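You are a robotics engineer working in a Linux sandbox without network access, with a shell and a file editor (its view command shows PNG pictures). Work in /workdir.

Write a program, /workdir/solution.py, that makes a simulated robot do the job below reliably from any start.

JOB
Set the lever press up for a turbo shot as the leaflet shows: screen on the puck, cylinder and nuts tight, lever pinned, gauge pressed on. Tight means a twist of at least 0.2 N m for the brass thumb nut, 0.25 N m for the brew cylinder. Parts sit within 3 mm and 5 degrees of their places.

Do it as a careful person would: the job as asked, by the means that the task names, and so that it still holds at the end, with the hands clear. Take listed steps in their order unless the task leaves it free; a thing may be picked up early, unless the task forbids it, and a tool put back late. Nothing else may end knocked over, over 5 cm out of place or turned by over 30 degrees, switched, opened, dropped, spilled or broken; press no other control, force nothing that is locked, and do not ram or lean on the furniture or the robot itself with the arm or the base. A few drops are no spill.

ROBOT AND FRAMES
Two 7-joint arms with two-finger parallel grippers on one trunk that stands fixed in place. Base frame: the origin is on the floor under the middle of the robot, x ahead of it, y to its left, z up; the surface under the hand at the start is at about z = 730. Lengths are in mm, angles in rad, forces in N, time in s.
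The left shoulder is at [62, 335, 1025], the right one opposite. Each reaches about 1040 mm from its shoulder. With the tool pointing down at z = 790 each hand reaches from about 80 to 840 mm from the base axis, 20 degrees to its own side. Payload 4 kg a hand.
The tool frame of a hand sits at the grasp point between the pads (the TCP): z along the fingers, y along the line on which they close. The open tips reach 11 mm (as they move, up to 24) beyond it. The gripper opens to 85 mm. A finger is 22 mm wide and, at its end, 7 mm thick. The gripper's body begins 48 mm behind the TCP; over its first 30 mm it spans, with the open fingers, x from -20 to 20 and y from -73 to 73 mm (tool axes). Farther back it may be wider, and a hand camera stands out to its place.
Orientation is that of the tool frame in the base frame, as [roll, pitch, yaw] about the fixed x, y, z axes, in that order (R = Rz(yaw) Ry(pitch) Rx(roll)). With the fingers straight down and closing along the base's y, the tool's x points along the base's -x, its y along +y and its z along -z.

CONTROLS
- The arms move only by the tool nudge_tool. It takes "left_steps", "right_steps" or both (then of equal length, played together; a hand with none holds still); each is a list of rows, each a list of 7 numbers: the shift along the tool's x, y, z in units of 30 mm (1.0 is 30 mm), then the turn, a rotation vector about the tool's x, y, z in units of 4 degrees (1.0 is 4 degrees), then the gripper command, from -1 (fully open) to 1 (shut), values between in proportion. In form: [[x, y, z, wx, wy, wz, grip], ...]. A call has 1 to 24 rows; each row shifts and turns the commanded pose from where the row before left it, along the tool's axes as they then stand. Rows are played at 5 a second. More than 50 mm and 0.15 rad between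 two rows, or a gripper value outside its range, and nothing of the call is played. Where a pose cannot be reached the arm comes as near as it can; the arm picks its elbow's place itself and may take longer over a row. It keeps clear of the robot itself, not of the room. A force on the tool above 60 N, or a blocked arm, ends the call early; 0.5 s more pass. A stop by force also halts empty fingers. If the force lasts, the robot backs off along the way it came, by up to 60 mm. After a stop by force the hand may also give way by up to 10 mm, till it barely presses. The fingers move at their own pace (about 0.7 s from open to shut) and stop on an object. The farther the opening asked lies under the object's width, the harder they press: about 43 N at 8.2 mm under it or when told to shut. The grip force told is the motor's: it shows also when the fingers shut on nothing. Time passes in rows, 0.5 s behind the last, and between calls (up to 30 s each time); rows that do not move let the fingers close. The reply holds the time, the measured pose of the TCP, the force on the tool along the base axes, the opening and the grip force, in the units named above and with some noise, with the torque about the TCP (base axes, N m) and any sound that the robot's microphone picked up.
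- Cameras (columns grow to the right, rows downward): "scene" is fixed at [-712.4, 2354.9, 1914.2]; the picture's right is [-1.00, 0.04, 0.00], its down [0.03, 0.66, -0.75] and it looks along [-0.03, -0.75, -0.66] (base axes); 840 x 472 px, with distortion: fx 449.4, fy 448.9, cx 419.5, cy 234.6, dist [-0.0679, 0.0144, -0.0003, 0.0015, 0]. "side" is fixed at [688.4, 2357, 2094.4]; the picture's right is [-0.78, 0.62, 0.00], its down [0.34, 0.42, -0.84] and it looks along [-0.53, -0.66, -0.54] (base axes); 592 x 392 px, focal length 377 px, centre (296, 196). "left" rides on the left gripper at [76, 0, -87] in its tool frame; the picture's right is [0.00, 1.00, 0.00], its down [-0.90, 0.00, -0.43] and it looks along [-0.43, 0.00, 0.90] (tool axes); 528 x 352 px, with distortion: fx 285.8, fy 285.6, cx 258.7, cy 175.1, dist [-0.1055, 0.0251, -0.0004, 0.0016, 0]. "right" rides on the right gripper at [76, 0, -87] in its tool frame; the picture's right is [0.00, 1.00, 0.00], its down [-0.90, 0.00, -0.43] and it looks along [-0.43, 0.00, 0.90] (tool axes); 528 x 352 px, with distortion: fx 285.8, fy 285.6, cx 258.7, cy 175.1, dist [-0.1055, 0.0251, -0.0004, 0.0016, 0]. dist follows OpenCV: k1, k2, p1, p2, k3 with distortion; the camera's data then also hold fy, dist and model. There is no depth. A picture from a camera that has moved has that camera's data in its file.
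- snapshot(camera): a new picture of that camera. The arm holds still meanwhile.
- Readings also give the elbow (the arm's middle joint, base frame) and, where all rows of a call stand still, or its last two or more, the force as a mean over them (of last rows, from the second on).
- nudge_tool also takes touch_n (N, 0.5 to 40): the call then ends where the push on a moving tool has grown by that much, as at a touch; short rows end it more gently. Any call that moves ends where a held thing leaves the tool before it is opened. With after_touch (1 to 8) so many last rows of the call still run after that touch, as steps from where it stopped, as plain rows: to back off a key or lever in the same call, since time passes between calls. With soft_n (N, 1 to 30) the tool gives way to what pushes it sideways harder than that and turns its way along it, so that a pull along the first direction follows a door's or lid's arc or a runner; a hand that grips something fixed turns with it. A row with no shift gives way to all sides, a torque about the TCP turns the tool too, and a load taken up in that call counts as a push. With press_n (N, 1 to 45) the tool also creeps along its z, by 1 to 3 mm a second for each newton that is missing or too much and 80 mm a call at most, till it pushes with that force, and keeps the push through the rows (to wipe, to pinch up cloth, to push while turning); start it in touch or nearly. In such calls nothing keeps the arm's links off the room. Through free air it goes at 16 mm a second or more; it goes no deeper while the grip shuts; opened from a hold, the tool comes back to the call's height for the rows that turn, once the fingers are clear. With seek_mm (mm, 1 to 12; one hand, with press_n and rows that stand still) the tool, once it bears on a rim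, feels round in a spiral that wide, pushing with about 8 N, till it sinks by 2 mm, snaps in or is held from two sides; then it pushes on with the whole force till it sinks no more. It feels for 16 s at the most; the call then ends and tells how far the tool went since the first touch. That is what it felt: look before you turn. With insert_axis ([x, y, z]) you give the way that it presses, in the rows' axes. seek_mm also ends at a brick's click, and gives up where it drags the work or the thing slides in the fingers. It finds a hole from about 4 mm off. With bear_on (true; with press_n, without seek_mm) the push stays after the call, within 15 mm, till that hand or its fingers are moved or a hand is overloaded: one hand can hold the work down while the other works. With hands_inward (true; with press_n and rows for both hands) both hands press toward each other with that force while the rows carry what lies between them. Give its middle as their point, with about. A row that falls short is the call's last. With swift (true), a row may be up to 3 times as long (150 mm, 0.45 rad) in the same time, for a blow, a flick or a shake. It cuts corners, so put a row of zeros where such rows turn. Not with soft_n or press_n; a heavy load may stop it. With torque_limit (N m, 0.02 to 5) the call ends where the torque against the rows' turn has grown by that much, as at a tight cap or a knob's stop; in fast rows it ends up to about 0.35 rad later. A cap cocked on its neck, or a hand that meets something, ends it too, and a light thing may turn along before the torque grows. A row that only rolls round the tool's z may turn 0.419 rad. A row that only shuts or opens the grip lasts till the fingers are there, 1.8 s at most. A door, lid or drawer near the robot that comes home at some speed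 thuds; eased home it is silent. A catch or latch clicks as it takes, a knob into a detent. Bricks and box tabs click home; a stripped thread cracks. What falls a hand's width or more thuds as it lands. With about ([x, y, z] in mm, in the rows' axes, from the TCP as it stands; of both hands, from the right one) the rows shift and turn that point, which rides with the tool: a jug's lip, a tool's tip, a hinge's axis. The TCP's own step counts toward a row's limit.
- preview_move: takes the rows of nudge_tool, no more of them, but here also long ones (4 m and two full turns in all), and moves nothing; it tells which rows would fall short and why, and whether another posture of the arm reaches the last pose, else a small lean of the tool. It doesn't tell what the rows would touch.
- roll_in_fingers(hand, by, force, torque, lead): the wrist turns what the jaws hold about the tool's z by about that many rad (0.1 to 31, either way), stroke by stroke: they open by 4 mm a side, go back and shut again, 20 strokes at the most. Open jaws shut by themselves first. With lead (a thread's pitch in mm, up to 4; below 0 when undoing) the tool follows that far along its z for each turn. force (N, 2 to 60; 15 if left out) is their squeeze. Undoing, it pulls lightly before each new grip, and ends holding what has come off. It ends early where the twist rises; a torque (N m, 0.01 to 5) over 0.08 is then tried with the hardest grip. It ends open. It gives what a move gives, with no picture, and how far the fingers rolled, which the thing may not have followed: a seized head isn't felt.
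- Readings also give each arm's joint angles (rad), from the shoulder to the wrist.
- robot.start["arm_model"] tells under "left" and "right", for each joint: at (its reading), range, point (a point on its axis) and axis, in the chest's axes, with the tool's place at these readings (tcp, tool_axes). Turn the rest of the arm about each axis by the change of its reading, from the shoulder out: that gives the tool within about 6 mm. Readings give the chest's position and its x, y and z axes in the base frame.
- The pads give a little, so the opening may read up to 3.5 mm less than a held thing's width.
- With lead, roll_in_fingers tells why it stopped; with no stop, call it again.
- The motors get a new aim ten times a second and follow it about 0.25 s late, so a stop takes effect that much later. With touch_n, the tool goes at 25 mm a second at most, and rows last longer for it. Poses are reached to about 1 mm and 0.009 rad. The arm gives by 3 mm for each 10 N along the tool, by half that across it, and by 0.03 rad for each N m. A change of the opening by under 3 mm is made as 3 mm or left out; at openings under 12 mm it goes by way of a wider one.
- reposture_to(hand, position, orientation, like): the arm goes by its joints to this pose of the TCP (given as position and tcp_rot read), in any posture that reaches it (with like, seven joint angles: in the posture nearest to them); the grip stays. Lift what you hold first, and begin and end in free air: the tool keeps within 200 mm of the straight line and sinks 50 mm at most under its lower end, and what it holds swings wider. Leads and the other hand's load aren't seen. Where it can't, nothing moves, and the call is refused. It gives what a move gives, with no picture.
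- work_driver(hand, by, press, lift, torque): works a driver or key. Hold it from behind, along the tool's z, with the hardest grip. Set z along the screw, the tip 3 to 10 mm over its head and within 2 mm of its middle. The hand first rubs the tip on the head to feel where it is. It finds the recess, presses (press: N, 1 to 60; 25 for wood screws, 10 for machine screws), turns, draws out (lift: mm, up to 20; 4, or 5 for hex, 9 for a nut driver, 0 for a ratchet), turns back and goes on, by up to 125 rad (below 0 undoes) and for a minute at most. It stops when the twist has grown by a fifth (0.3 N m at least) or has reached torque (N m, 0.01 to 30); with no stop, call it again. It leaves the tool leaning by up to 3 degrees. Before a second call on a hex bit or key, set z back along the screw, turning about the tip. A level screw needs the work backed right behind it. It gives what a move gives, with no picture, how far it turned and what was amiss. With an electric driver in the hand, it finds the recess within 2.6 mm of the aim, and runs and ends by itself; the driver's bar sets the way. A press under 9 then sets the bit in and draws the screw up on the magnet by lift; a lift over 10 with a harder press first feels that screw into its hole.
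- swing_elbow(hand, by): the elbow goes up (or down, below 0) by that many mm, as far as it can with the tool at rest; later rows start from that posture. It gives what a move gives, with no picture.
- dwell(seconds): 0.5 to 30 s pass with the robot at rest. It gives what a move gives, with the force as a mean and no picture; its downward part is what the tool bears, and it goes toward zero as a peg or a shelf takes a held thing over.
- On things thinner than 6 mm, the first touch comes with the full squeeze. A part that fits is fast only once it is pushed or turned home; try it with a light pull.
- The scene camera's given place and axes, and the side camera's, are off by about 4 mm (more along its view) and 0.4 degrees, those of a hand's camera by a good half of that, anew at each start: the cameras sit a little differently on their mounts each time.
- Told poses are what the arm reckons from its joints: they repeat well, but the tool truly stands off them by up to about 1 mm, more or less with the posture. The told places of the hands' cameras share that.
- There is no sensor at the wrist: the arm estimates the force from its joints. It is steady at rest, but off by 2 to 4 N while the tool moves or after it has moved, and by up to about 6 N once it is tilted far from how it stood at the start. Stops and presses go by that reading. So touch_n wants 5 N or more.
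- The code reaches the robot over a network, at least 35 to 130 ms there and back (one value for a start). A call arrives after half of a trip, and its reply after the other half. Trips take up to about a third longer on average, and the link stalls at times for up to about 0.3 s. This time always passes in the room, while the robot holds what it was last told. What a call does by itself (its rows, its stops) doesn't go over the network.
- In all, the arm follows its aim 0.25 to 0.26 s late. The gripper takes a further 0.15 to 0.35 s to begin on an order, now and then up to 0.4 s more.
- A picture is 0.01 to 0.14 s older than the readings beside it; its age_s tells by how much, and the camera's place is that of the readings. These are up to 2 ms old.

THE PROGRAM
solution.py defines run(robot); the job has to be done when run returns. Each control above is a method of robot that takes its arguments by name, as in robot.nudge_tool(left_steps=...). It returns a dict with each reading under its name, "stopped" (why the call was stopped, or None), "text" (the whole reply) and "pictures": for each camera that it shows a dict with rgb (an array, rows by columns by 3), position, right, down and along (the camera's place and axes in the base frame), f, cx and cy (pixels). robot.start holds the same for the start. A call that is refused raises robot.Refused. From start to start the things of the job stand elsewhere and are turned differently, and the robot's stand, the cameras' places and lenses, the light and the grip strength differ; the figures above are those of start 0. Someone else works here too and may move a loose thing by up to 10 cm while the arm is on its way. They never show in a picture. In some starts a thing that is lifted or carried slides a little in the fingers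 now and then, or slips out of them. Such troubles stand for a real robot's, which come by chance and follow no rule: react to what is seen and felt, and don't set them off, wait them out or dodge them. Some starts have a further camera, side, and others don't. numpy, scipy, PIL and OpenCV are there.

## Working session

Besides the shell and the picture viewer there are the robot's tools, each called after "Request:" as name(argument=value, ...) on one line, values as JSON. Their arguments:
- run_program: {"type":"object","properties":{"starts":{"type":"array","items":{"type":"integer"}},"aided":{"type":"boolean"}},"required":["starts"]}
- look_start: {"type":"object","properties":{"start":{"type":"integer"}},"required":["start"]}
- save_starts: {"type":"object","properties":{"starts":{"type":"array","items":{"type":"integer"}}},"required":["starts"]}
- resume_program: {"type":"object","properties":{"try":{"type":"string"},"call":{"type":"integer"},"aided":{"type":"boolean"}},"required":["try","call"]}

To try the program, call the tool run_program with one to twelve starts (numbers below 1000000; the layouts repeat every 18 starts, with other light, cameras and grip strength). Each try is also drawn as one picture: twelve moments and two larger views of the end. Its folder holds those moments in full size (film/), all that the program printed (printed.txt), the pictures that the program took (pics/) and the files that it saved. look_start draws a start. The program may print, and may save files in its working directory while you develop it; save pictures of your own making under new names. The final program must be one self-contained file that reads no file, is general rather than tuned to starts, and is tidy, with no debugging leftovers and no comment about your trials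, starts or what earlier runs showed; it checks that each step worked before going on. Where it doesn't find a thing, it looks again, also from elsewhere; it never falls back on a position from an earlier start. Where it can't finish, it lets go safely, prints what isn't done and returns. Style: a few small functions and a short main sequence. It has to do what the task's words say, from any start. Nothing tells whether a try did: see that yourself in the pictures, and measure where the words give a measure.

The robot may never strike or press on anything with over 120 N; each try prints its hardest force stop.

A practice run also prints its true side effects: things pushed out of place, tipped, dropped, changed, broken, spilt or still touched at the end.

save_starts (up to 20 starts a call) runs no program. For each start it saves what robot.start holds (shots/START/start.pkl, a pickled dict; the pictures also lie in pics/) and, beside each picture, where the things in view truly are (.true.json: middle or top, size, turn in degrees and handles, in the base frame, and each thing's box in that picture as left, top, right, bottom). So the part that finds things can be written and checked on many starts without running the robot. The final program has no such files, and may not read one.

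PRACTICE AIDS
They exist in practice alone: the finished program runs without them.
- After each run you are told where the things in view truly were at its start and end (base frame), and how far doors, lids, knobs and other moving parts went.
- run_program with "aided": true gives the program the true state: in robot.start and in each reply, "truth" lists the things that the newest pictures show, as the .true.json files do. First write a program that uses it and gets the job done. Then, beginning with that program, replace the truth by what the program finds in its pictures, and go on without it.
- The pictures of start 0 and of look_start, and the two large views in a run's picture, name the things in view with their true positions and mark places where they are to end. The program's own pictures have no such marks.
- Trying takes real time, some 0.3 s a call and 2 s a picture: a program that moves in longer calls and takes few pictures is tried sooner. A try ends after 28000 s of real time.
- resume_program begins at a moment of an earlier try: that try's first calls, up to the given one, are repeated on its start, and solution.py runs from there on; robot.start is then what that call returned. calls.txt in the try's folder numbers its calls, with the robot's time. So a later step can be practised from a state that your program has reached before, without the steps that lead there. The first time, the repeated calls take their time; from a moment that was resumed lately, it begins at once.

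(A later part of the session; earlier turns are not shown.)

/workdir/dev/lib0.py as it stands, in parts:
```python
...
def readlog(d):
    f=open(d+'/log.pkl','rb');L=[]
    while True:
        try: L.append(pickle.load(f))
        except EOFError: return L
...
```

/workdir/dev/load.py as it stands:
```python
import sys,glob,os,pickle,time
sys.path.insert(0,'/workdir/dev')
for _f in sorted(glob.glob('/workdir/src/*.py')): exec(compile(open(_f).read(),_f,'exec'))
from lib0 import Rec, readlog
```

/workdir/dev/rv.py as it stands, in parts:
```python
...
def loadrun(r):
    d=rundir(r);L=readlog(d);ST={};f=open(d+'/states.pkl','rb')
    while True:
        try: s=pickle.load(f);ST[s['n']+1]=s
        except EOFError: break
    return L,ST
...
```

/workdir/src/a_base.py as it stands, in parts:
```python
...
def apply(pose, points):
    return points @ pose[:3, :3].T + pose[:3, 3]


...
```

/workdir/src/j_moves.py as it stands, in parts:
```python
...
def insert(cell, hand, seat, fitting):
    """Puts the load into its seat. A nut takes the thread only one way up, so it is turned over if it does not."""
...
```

```bash
cd /workdir; cut -c1-150 runs/050_start104/log.txt; cat > /tmp/g.py <<'E'
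import sys; sys.path.insert(0,'/workdir/dev')
from rv import *
for r in ('050_start104','049_start104'):
  L,ST=loadrun(r)
  for n,(name,k,x) in enumerate(L):
    if (r[2]=='0' or n>440) and name=='snapshot' and x.get('truth'):
        print(r,n,[(t['name'][-6:],[round(c,1) for c in t['centre']],t['yaw'],t['tilt']) for t in x['truth'] if t['name'] in('press lever','hinge pin','press piston','red press bridge')])
E
ulimit -v 3000000; timeout 100 python3 /tmp/g.py | cut -c1-230
```

```text
  0    0 ===== 18 install gauge pics 0 cpu 1
  1 1078 plan gauge right cost 0.29 lean 0 cpu 0.1
  5 1083 needle e=(-0.3 -0.8 1.2) y+1.9 t6/0
  5 1083 examine gauge m=0.61 d=0.7/5.0 e=(-0.3 -0.8 1.2) y+1.9 t6/0
  9 1091 took w=40.5
 11 1096 needle e=(0.5 -0.1 0.8) y+5.0 t0/6
 11 1096 load m=0.44 d= [ 0.5 -0.2 -0.1] [ 0.  -0.3 -3. ] e=(0.5 -0.1 0.8) y+5.0 t0/6
 11 1096 press True m=0.56 d= [-1.1  1.1  0. ] 0.1 piston e=(0.0 0.0 0.0) t0/0 cpu 0.6
 13 1100 advance left=6.4 xyz [ 0.1 -0.3  6.4] F [ 1. -1. -2.]
 14 1118 push 8 {'seek_mm': 4} moved [ 0.3  0.  -6.3]
 17 1121 misfit gauge 0.8mm 0.6deg m=0.65 [ 0.7 -0.1  0.1] seat e=(0.0 0.0 0.5) y+5.3 t0/0
 17 1121 needle e=(0.7 -0.1 0.6) y+0.3 t1/0
 24 1131 misfit gauge 0.6mm 0.9deg m=0.65 [ 0.5 -0.1  0.4] seat e=(0.0 0.0 0.5) y+0.3 t0/0
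 24 1131 needle e=(0.5 -0.0 0.9) y+1.3 t1/0
 28 1138    HEARD snap
 28 1138 push 20 {} moved [ 0.3  0.1 -2.1]
 31 1141 press True m=0.55 d= [ 0.5 -0.1  0. ] 0.1 base e=(-0.9 1.2 -0.5) y+0.5 t0/0 cpu 0.6
 31 1141 misfit gauge 0.5mm 1.1deg m=0.65 [ 0.2  0.1 -0.4] seat e=(0.5 -0.0 1.5) y+0.5 t0/0
 31 1141 ===== 19 recover pics 6 cpu 5
050_start104 3 [('bridge', [529.0, -90.0, 931.0], -92.0, 0), ('piston', [528.0, -90.0, 956.0], -173.0, 0), (' lever', [528.0, -136.0, 979.0], -92.0, 2), ('ge pin', [525.0, -37.0, 981.0], 88.0, 158)]
050_start104 5 [('bridge', [529.0, -90.0, 931.0], -92.0, 0), ('piston', [528.0, -90.0, 956.0], -173.0, 0), (' lever', [528.0, -136.0, 979.0], -92.0, 2), ('ge pin', [525.0, -37.0, 981.0], 88.0, 158)]
050_start104 11 [('bridge', [529.0, -90.0, 931.0], -92.0, 0), ('piston', [528.0, -90.0, 956.0], -173.0, 0), (' lever', [528.0, -136.0, 979.0], -92.0, 2), ('ge pin', [525.0, -37.0, 981.0], 88.0, 158)]
050_start104 17 [('bridge', [529.0, -90.0, 931.0], -92.0, 0), ('piston', [528.0, -90.0, 956.0], -172.0, 0), (' lever', [523.0, -135.0, 979.0], -95.0, 2), ('ge pin', [526.0, -36.0, 981.0], 85.0, 158)]
050_start104 24 [('bridge', [529.0, -90.0, 931.0], -92.0, 0), ('piston', [528.0, -90.0, 956.0], -172.0, 0), (' lever', [523.0, -135.0, 979.0], -95.0, 2), ('ge pin', [526.0, -36.0, 981.0], 85.0, 158)]
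050_start104 31 [('bridge', [529.0, -90.0, 931.0], -92.0, 0), ('piston', [528.0, -90.0, 956.0], -172.0, 0), (' lever', [523.0, -135.0, 979.0], -95.0, 2), ('ge pin', [526.0, -36.0, 981.0], 85.0, 158)]
049_start104 442 [('bridge', [528.0, -91.0, 931.0], -91.0, 0), ('piston', [527.0, -90.0, 956.0], -173.0, 0), (' lever', [527.0, -153.0, 1039.0], -92.0, 1), ('ge pin', [441.0, 560.0, 891.0], 90.0, 148)]
049_start104 450 [('bridge', [528.0, -91.0, 931.0], -91.0, 0), ('piston', [527.0, -90.0, 956.0], -173.0, 0), (' lever', [527.0, -136.0, 980.0], -91.0, 2), ('ge pin', [492.0, 9.0, 1019.0], 118.0, 111)]
049_start104 452 [('bridge', [528.0, -91.0, 931.0], -91.0, 0), ('piston', [527.0, -90.0, 956.0], -173.0, 0), (' lever', [527.0, -134.0, 983.0], -92.0, 1), ('ge pin', [492.0, 9.0, 1019.0], 118.0, 111)]
049_start104 454 [('bridge', [528.0, -91.0, 931.0], -91.0, 0), ('piston', [527.0, -90.0, 956.0], -173.0, 0), (' lever', [527.0, -136.0, 983.0], -92.0, 1), ('ge pin', [492.0, 9.0, 1019.0], 118.0, 111)]
049_start104 456 [('bridge', [528.0, -91.0, 931.0], -91.0, 0), ('piston', [527.0, -90.0, 956.0], -173.0, 0), (' lever', [527.0, -134.0, 984.0], -92.0, 1), ('ge pin', [492.0, 9.0, 1019.0], 118.0, 111)]
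049_start104 460 [('bridge', [528.0, -91.0, 931.0], -91.0, 0), ('piston', [527.0, -90.0, 956.0], -173.0, 0), (' lever', [527.0, -136.0, 983.0], -92.0, 1), ('ge pin', [480.0, -35.0, 981.0], 89.0, 167)]
049_start104 470 [('bridge', [529.0, -90.0, 931.0], -92.0, 0), ('piston', [528.0, -90.0, 956.0], -173.0, 0), (' lever', [528.0, -136.0, 979.0], -92.0, 2), ('ge pin', [525.0, -37.0, 981.0], 88.0, 158)]
049_start104 473 [('bridge', [529.0, -90.0, 931.0], -92.0, 0), ('piston', [528.0, -90.0, 956.0], -173.0, 0), (' lever', [528.0, -136.0, 979.0], -92.0, 2), ('ge pin', [525.0, -37.0, 981.0], 88.0, 158)]
049_start104 475 [('bridge', [529.0, -90.0, 931.0], -92.0, 0), ('piston', [528.0, -90.0, 956.0], -173.0, 0), (' lever', [528.0, -136.0, 979.0], -92.0, 2), ('ge pin', [525.0, -37.0, 981.0], 88.0, 158)]
049_start104 481 [('bridge', [529.0, -90.0, 931.0], -92.0, 0), ('piston', [528.0, -90.0, 956.0], -173.0, 0), (' lever', [528.0, -136.0, 979.0], -92.0, 2), ('ge pin', [525.0, -37.0, 981.0], 88.0, 158)]
049_start104 492 [('bridge', [529.0, -90.0, 931.0], -92.0, 0), ('piston', [528.0, -90.0, 956.0], -174.0, 0), (' lever', [527.0, -136.0, 979.0], -93.0, 2), ('ge pin', [526.0, -36.0, 981.0], 87.0, 158)]
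```

```bash
cd /workdir; cat > dev/ends.py <<'E'
"""python3 dev/ends.py RUN.. : last true offsets of parts in the press frame (aided runs), and when the glass moved"""
import sys; sys.path.insert(0,'/workdir/dev')
from data import *
for d in sorted(sum((glob.glob(f'/workdir/runs/{r}*') for r in sys.argv[1:]),[])):
    L=readlog(d);hist={}
    for n,(name,k,x) in enumerate(L):
        T={t['name']:t for t in x.get('truth') or []}
        if name=='snapshot' and 'press base' in T:
            b=T['press base'];B=at(*b['centre'][:2],740)@rz(b['yaw'])@at(0,8.5)
            for nm in('shot glass','slim scale','press lever','red press bridge'):
                if nm in T:
                    p=apply(inv(B),np.array(T[nm]['centre'],float))
                    if np.hypot(p[0],p[1])<60 and abs(p[2]-{'shot glass':70,'slim scale':31,'press lever':239,'red press bridge':191}[nm])<3: hist.setdefault(nm,[]).append((n,p))
    f=lambda nm,i:'(%4.1f %4.1f)'%tuple(hist[nm][i][1][:2]) if nm in hist else '-'
    print(d.split('/')[-1].ljust(13),'glass',f('shot glass',0),'->',f('shot glass',-1),'scale',f('slim scale',0),'->',f('slim scale',-1),'bridge',f('red press bridge',-1),'lever',f('press lever',-1))
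E
ulimit -v 3000000; timeout 400 python3 dev/ends.py 044 049; awk '/===== 2 /,/===== 3 /' runs/049_start82/log.txt | cut -c1-150;  for r in runs/049_*; do awk '/===== 2 /,/===== 3 /' $r/log.txt | grep -E "load|press|misfit" | cut -c10-120; done
```

```text
044_start179  glass ( 0.9 -1.5) -> ( 0.7 -0.5) scale ( 0.1 -13.5) -> ( 0.2 -13.5) bridge (-1.3 -0.5) lever (44.8 -0.9)
044_start65   glass (-1.0 -0.5) -> (-1.0  0.5) scale ( 0.0 -13.5) -> (-1.0 -13.5) bridge ( 0.0 -0.5) lever (44.0  0.5)
044_start75   glass ( 0.9 -1.5) -> ( 0.9 -1.5) scale ( 1.1 -11.5) -> ( 1.1 -11.5) bridge ( 0.9 -0.5) lever (44.9 -0.7)
044_start79   glass (-1.1 -0.5) -> (-1.1 -0.5) scale (-0.9 -13.5) -> (-0.9 -13.5) bridge (-0.1 -1.5) lever (44.9 -0.7)
044_start81   glass (-0.7  0.5) -> (-0.7  0.5) scale ( 0.9 -12.5) -> ( 0.8 -13.5) bridge ( 0.2 -1.5) lever (43.3 -2.0)
044_start83   glass (-1.0  0.5) -> (-1.0  0.5) scale (-1.0 -11.5) -> ( 0.0 -11.5) bridge ( 0.0 -0.5) lever (45.0 -2.5)
044_start86   glass ( 0.9 -0.5) -> ( 0.9 -1.5) scale (-0.9 -12.5) -> (-0.9 -13.5) bridge (-0.1 -0.5) lever (44.9 -1.7)
044_start99   glass (-1.8 -1.4) -> (-0.8 -1.5) scale (-1.1 -11.5) -> (-1.1 -12.5) bridge ( 0.3 -0.5) lever (45.3 -1.1)
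049_start104  glass (-0.1 -0.5) -> (-0.3 -0.5) scale (-1.9 -13.5) -> (-0.8 -13.5) bridge (-1.3 -0.5) lever (44.8 -0.9)
049_start106  glass (-1.1 -1.5) -> (-1.1 -1.5) scale ( 0.1 -12.5) -> ( 0.1 -12.5) bridge (-1.1 -0.5) lever (43.9  0.3)
049_start117  glass (-0.7 -0.5) -> (-0.7 -0.5) scale (-1.1 -12.5) -> (-1.2 -13.5) bridge (-0.7 -0.5) lever (45.3 -1.1)
049_start73   glass ( 0.0  0.5) -> ( 0.0 -0.5) scale ( 0.0 -12.5) -> ( 1.0 -12.5) bridge ( 1.0 -1.5) lever (46.0 -0.5)
049_start78   glass (-1.7 -0.4) -> (-1.7  0.6) scale (-1.2 -13.5) -> (-0.1 -12.5) bridge ( 0.3 -0.5) lever (45.3 -1.1)
049_start82   glass ( 0.8 -2.5) -> ( 1.5 -3.7) scale (-1.5 -13.3) -> (-1.5 -13.3) bridge (-0.8 -0.9) lever (44.8 -2.3)
049_start93   glass ( 0.9 -0.5) -> ( 0.9 -0.5) scale ( 0.1 -12.5) -> ( 0.1 -12.5) bridge (-0.1 -0.5) lever (44.9 -0.7)
049_start97   glass (-0.1 -0.5) -> (-0.1 -0.5) scale ( 0.1 -12.5) -> ( 0.1 -12.5) bridge (-0.1 -0.5) lever (44.9  0.3)
 46  126 ===== 2 install glass pics 16 cpu 57
 50  134 plan glass left cost 0.05 lean 0 cpu 0.0
 54  140 examine glass m=0.45 d=2.6/0.0 e=(-2.5 -1.9 -1.1) t4/0
 58  148 took w=54.8
 60  152 load m=0.31 d= [ 0.  -0.2 -0.1] [ 0.1  0.4 -0. ] e=(-1.9 1.1 -1.5) t0/3
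 60  152 press True m=0.63 d= [-0.5 -0.8  0. ] -0.3 base e=(-1.2 -1.5 -0.5) y+0.1 t0/0 cpu 0.1
 62  157 advance left=-0.4 xyz [ 0.5 -0.1 -0.4] F [-1. -1.  2.]
 65  159 press True m=0.57 d= [ 0.2 -0.1  0. ] -0.0 base e=(-1.0 -1.6 -0.5) y+0.1 t0/0 cpu 0.3
 65  159 misfit glass 2.0mm 2.1deg m=0.30 [ 2.  -0.4  0.1] seat e=(-2.5 0.5 0.0) t0/0
 65  159 ===== 3 install pillar -100 pics 20 cpu 59
load m=0.35 d= [0.1 0.1 0. ] [-0.   0.5  0. ] e=(0.9 0.6 -0.3) t1/0
press True m=0.63 d= [ 1.6 -1.2  0. ] 0.3 base e=(-0.0 0.6 -0.5) y-0.3 t0/0 cpu 0.1
press True m=0.55 d= [-0.2  0.   0. ] -0.0 base e=(-0.2 0.6 -0.5) y-0.3 t0/0 cpu 0.2
misfit glass 1.1mm 0.7deg m=0.34 [0.5 0.1 1. ] seat e=(0.3 0.4 0.0) t0/0
load m=0.31 d= [0.3 0.1 0. ] [ 0.1 -0.4 -0. ] e=(-0.4 1.1 0.6) t1/0
press True m=0.61 d= [-0.3  1.9  0. ] 0.2 base e=(-0.3 1.4 -0.5) y+0.3 t0/0 cpu 0.1
press True m=0.56 d= [-0.2  0.3  0. ] -0.1 base e=(-0.5 1.7 -0.5) y+0.2 t0/0 cpu 0.2
misfit glass 1.0mm 0.9deg m=0.30 [-0.5  0.4  0.7] seat e=(1.0 0.6 0.0) t0/0
load m=0.30 d= [-0.3  0.1  0.1] [ 0.   0.3 -0. ] e=(0.2 -0.1 -0.1) t0/0
press True m=0.67 d= [0.4 0.4 0. ] 0.2 base e=(0.4 0.6 -0.5) y+0.2 t0/0 cpu 0.1
press True m=0.59 d= [-0.5  0.1  0. ] -0.1 base e=(-0.1 0.7 -0.5) y+0.1 t0/0 cpu 0.3
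misfit glass 1.3mm 1.2deg m=0.25 [-0.4 -0.6  1.1] seat e=(0.4 0.0 0.0) t0/0
press True m=0.60 d= [-0.1 -0.9  0. ] -0.3 base e=(-0.2 -0.1 -0.5) y-0.2 t0/0 cpu 0.4
load m=0.35 d= [-0.  -0.1  0.1] [-0.2  0.   0. ] e=(0.7 -0.4 0.8) t0/2
press True m=0.65 d= [0.  0.1 0. ] 0.1 base e=(-0.1 -0.4 -0.5) y-0.0 t0/0 cpu 0.2
press True m=0.59 d= [-0.  -0.2  0. ] -0.1 base e=(-0.1 -0.6 -0.5) y-0.1 t0/0 cpu 0.2
misfit glass 2.0mm 0.6deg m=0.31 [0.5 0.9 1.8] seat e=(-0.6 -0.6 0.0) t0/0
load m=0.39 d= [-0.2 -0.1  0.1] [ 0.   0.3 -0. ] e=(0.2 0.4 -0.1) t0/0
press True m=0.57 d= [0.4 0.  0. ] 0.2 base e=(0.4 1.4 -0.5) y+0.8 t0/0 cpu 0.1
press True m=0.53 d= [ 0.1 -0.1  0. ] 0.4 base e=(0.5 1.2 -0.5) y+1.2 t0/0 cpu 0.2
misfit glass 1.2mm 0.4deg m=0.38 [0.5 0.1 1. ] seat e=(0.9 -0.4 0.0) t0/0
load m=0.31 d= [ 0.  -0.2 -0.1] [ 0.1  0.4 -0. ] e=(-1.9 1.1 -1.5) t0/3
press True m=0.63 d= [-0.5 -0.8  0. ] -0.3 base e=(-1.2 -1.5 -0.5) y+0.1 t0/0 cpu 0.1
press True m=0.57 d= [ 0.2 -0.1  0. ] -0.0 base e=(-1.0 -1.6 -0.5) y+0.1 t0/0 cpu 0.3
misfit glass 2.0mm 2.1deg m=0.30 [ 2.  -0.4  0.1] seat e=(-2.5 0.5 0.0) t0/0
load m=0.35 d= [-0.4  0.1  0. ] [ 0.1  0.2 -0. ] e=(-0.4 -0.3 -3.2) t0/3
press True m=0.69 d= [-0.1  0.   0. ] 0.1 base e=(-0.4 -0.5 -0.5) y+0.4 t0/0 cpu 0.1
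press True m=0.60 d= [ 0.  -0.2  0. ] -0.1 base e=(-0.4 -0.7 -0.5) y+0.3 t0/0 cpu 0.3
misfit glass 1.1mm 1.9deg m=0.30 [-0.9 -0.5  0.5] seat e=(0.1 0.2 0.0) t0/0
load m=0.38 d= [ 0.3 -0.1 -0.3] [-0.1 -0.4  0. ] e=(0.1 0.1 0.6) t0/0
press True m=0.66 d= [0.1 0.4 0. ] -0.0 base e=(-0.6 0.2 -0.5) y+0.1 t0/0 cpu 0.1
press True m=0.58 d= [-0.1 -0.1  0. ] -0.0 base e=(-0.7 0.1 -0.5) y+0.1 t0/0 cpu 0.3
misfit glass 0.8mm 1.9deg m=0.29 [-0.7  0.1 -0. ] seat e=(-0.2 -0.1 0.0) t0/0
```

```bash
cd /workdir && ls && wc -l src/*.py && cat src/k_job.py
```

```text
dev
pics
runs
shots
solution.py
src
start0
v
    78 src/a_base.py
   145 src/b_solid.py
   138 src/c_parts.py
   195 src/d_hand.py
   134 src/e_cell.py
   177 src/f_grasps.py
   217 src/g_view.py
   206 src/h_search.py
   183 src/i_look.py
   340 src/j_moves.py
   216 src/k_job.py
  2029 total


# ---------------------------------------------------------------- the job

Fitting = collections.namedtuple("Fitting", "height mate entry drop slack", defaults=(0, 0, 2.5))
Thread = collections.namedtuple("Thread", "depth turns torque play grasp")
FITTINGS = {"scale": Fitting(24, "base", 3, slack=0), "glass": Fitting(39, "base", slack=4),
            "pillar": Fitting(24, "base", 139), "bridge": Fitting(134, "base", 29), "nut": Fitting(153, "bridge", 10),
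            "portafilter": Fitting(123.5, "bridge", 22), "basket": Fitting(146, "portafilter", 12, 8.5),
            "screen": Fitting(164, "basket", 0, 9.5, 4), "cylinder": Fitting(164.5, "portafilter", 5, slack=2),
            "piston": Fitting(173, "cylinder", 43), "lever": Fitting(240, "bridge", 25),
            "pin": Fitting(240, "bridge", 28), "gauge": Fitting(252.5, "piston", 6)}
THREADS = {"nut": Thread(7, 6, 0.2, 0, *grasps((0, 0, 3.5), 2.5, 27.3, spare=9)),
           "cylinder": Thread(4, 1, 0.25, 3.7, *grasps((0, 0, 46), 16, 57.4, spare=9))}


def part_for(cell, kind, seat):
    """The part of this kind that is in a seat, or else the one outside of the press that lies nearest to it."""
    parts = [part for part in cell.parts if part.kind == kind and (part.seat is None or gap(part.seat, seat)[0] < 20)]
    return min(parts, key=lambda part: np.inf if part.pose is None else gap(part.pose, cell["base"].pose @ seat)[0])


def seat_in_press(cell, part, seat):
    part.seat, part.pose = seat, cell["base"].pose @ seat


def confirm(cell, part, seat):
    """Sends the handier hand to look whether a part is in a seat."""
    seat_in_press(cell, part, seat)
    for hand in sorted(cell.hands, key=lambda hand: gap(hand.pose, part.pose)[0]):
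        if viewpoint(cell, hand, part.frame[:3, 3], AROUND[::2], (60, 75), 200):
            return inspect(cell, hand, part)
    raise NoWay(f"no camera gets a view of the {part.kind}")


def turn_needle(cell, hand, gauge):
    """Turns the gauge, which still stands loose on the stem, till its needle points as in the leaflet."""
    seated = gauge.pose
    for _ in range(2):
        views = [look(hand)]
        gauge.pose = misfit(cell, gauge, views)[3]
        read_needle(gauge, views)
        off, gauge.pose = heading(inv(seated) @ gauge.pose), seated
        if not 2 < abs(off) < 30 or not close_on(cell, gauge, Plan(0, hand, hand.grasp, seated, seated)):
            break
        hand.slide(seated @ rz(-off) @ inv(seated) @ hand.aim)
        release(hand).pose = seated


def press_home(cell, hand, part):
    """Presses on the middle of a part with the fingertips, harder and harder; returns whether it snapped on."""
    hand.width, top = 16, at(*part.pose[:2, 3], part.top())
    poses = [top @ spin @ ry(lean) @ DOWN @ at(10 * np.sign(lean), 0, -tip(16)) for spin in SPINS for lean in LEANS]
    goal = min(poses, key=lambda pose: (awkwardness(hand, [pose, pose @ at(z=-HOVER)]) or np.inf)
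               + gap(hand.pose, pose)[1] / 200 + tilt(pose @ DOWN) / 30)
    cell.travel(hand, goal @ at(z=-HOVER))
    approach(hand, goal)
    for force in (20, 30, 38, 45):
        if "snap" not in hand.sounds:
            hand.press(DOWNWARD, force)
    hand.slide(goal @ at(z=-HOVER), 10)
    hand.grip(60)
    return "snap" in hand.sounds


def fix_gauge(cell, hand, gauge):
    """Sets the needle and presses the gauge on; until it has snapped on, it counts as loose."""
    seat, gauge.seat = gauge.seat, None
    turn_needle(cell, hand, gauge)
    if not press_home(cell, hand, gauge):
        raise Trouble("the gauge does not snap on")
    gauge.seat = seat


def install(cell, kind, x=0, y=0):
    """Brings a part to its seat in the press, and checks that it sits there."""
    fitting, base = FITTINGS[kind], cell["base"]
    seat = at(x, y, fitting.height)
    part, place = part_for(cell, kind, seat), base.pose @ raised(seat, fitting.drop)
    if part.seat is not None or part.pose is None and part.fell_near(place):
        return confirm(cell, part, seat)
    plan = prepare(cell, part, alike(part, raised(place, 1), raised(place, fitting.entry + OVER_SEAT)))
    hand, held_seat = plan.hand, inv(base.pose) @ raised(plan.placed, -1)
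    take(cell, part, plan)
    hand.sounds = ""
    insert(cell, hand, held_seat, fitting)
    seat_in_press(cell, release(hand), seat)
    if kind == "gauge":
        fix_gauge(cell, hand, part)
    return inspect(cell, hand, part)


def screw_down(cell, kind, x=0):
    """Screws a part home, and checks that it has gone down."""
    thread, start = THREADS[kind], at(x, 0, FITTINGS[kind].height)
    part = part_for(cell, kind, start)
    seat_in_press(cell, part, raised(start, -thread.depth / 2))
    hand = tighten(cell, part, thread)
    seat_in_press(cell, part, raised(start, -thread.depth))
    inspect(cell, hand, part)


def clear_front(cell):
    """Moves the parts away that the portafilter's handle would cover."""
    for part in cell.loose():
        if part.kind != "portafilter" and under_handle(cell, part.frame[None, :3, 3]):
            move(cell, part)


def push_pin(cell, holder, pusher, seat):
    """Pushes the pin through the lever, which the other hand holds on the post."""
    for _ in range(3):
        holder.follow([holder.aim])
        place = align_lever(cell, holder, pusher) @ seat
        cell.travel(pusher, place @ at(y=-45) @ inv(pusher.hold))
        refit_load(cell, pusher, [look(pusher)])
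        if feel_in(pusher, place, FITTINGS["pin"], place[:3, 1]):
            return
    raise Trouble("the pin does not go through the hinge")


def draw_pin(cell, pin):
    """Pulls the pin out of the post again, and puts it down."""
    plan = choose(cell, pin, alike(pin, pin.pose @ at(y=-35)), cell.hands, GRASPS["pin"])
    if not plan:
        raise NoWay("no hand gets to the pin in the post")
    if not close_on(cell, pin, plan):
        raise Trouble("the fingers missed the pin in the post")
    pin.seat = None
    plan.hand.slide(at(*-35 * pin.pose[:3, 1]) @ plan.hand.aim, 3)
    set_down(cell, plan.hand)


def hinge_lever(cell):
    """One hand holds the lever on the post while the other pushes the pin through both."""
    lever, pin = cell["lever"], cell["pin"]
    if pin.seat is not None:
        with contextlib.suppress(Trouble):
            return confirm(cell, lever, HINGE @ DROOP)
        lever.pose = lever.seat = None
        locate(cell, lever)
        draw_pin(cell, pin)
    for part in (lever, pin, lever):
        if part.pose is None:
            locate(cell, part)
    for_lever, for_pin = plan_hinge(cell)
    prepare(cell, lever, *for_lever)
    pin_plan = prepare(cell, pin, *for_pin)
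    pusher, pin_seat = pin_plan.hand, inv(cell["base"].pose @ HINGE) @ pin_plan.placed
    take(cell, pin, pin_plan)
    cell.park(pusher)
    holder = cell.other(pusher)
    take(cell, lever, prepare(cell, lever, *for_lever))
    beside = aim(cell, holder, HINGE @ BESIDE_POST, FITTINGS["lever"])
    try:
        slip_on(holder, beside, FITTINGS["lever"].entry)
        push_pin(cell, holder, pusher, pin_seat)
    except Trouble:
        cell.park(pusher)
        holder.slide(raised(holder.aim, 50), 10)
        raise
    seat_in_press(cell, release(pusher), HINGE @ PIN_HOME)
    cell.park(pusher)
    seat_in_press(cell, release(holder), HINGE @ DROOP)
    return inspect(cell, holder, lever)


def recover(cell):
    """Leaves both hands empty and out of the way."""
    for hand in sorted(cell.hands, key=lambda hand: (hand.load is not None, -gap(hand.pose, hand.home)[0])):
        if cell.clearance(hand, [hand.pose]) < 0:
            hand.slide(raised(hand.aim, 40), 5, touch_n=8)
        if hand.load:
            set_down(cell, hand)
        cell.park(hand)


def attempt(cell, step, *arguments):
    """Does a step, and tries again after any trouble."""
    for _ in range(12):
        try:
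            recover(cell)
            step(cell, *arguments)
            return True
        except Trouble as trouble:
            print(f"Trouble: {trouble}.")
    return False


def get_ready(cell):
    """Finds the board and the base, and whatever else shows."""
    for kind in ("board", "base"):
        if cell[kind].pose is None:
            locate(cell, cell[kind])


STEPS = [("finding the parts", get_ready), ("scale", install, "scale", 0, -12), ("glass", install, "glass"),
         ("left pillar", install, "pillar", -ROD_X), ("right pillar", install, "pillar", ROD_X),
         ("bridge", install, "bridge"),
         ("left nut", install, "nut", -ROD_X), ("left nut tight", screw_down, "nut", -ROD_X),
         ("right nut", install, "nut", ROD_X), ("right nut tight", screw_down, "nut", ROD_X),
         ("room for the handle", clear_front), ("portafilter", install, "portafilter"),
         ("basket", install, "basket"), ("screen", install, "screen"),
         ("cylinder", install, "cylinder"), ("cylinder tight", screw_down, "cylinder"),
         ("piston", install, "piston"), ("lever and pin", hinge_lever), ("gauge", install, "gauge")]


def run(robot):
    cell = Cell(robot)
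    for hand in reversed(cell.hands):
        hand.reposture(hand.home)
    for index, (_, step, *arguments) in enumerate(STEPS):
        if not attempt(cell, step, *arguments):
            print("Not done:", ", ".join(name for name, *_ in STEPS[index:]))
            break
    attempt(cell, recover)
```

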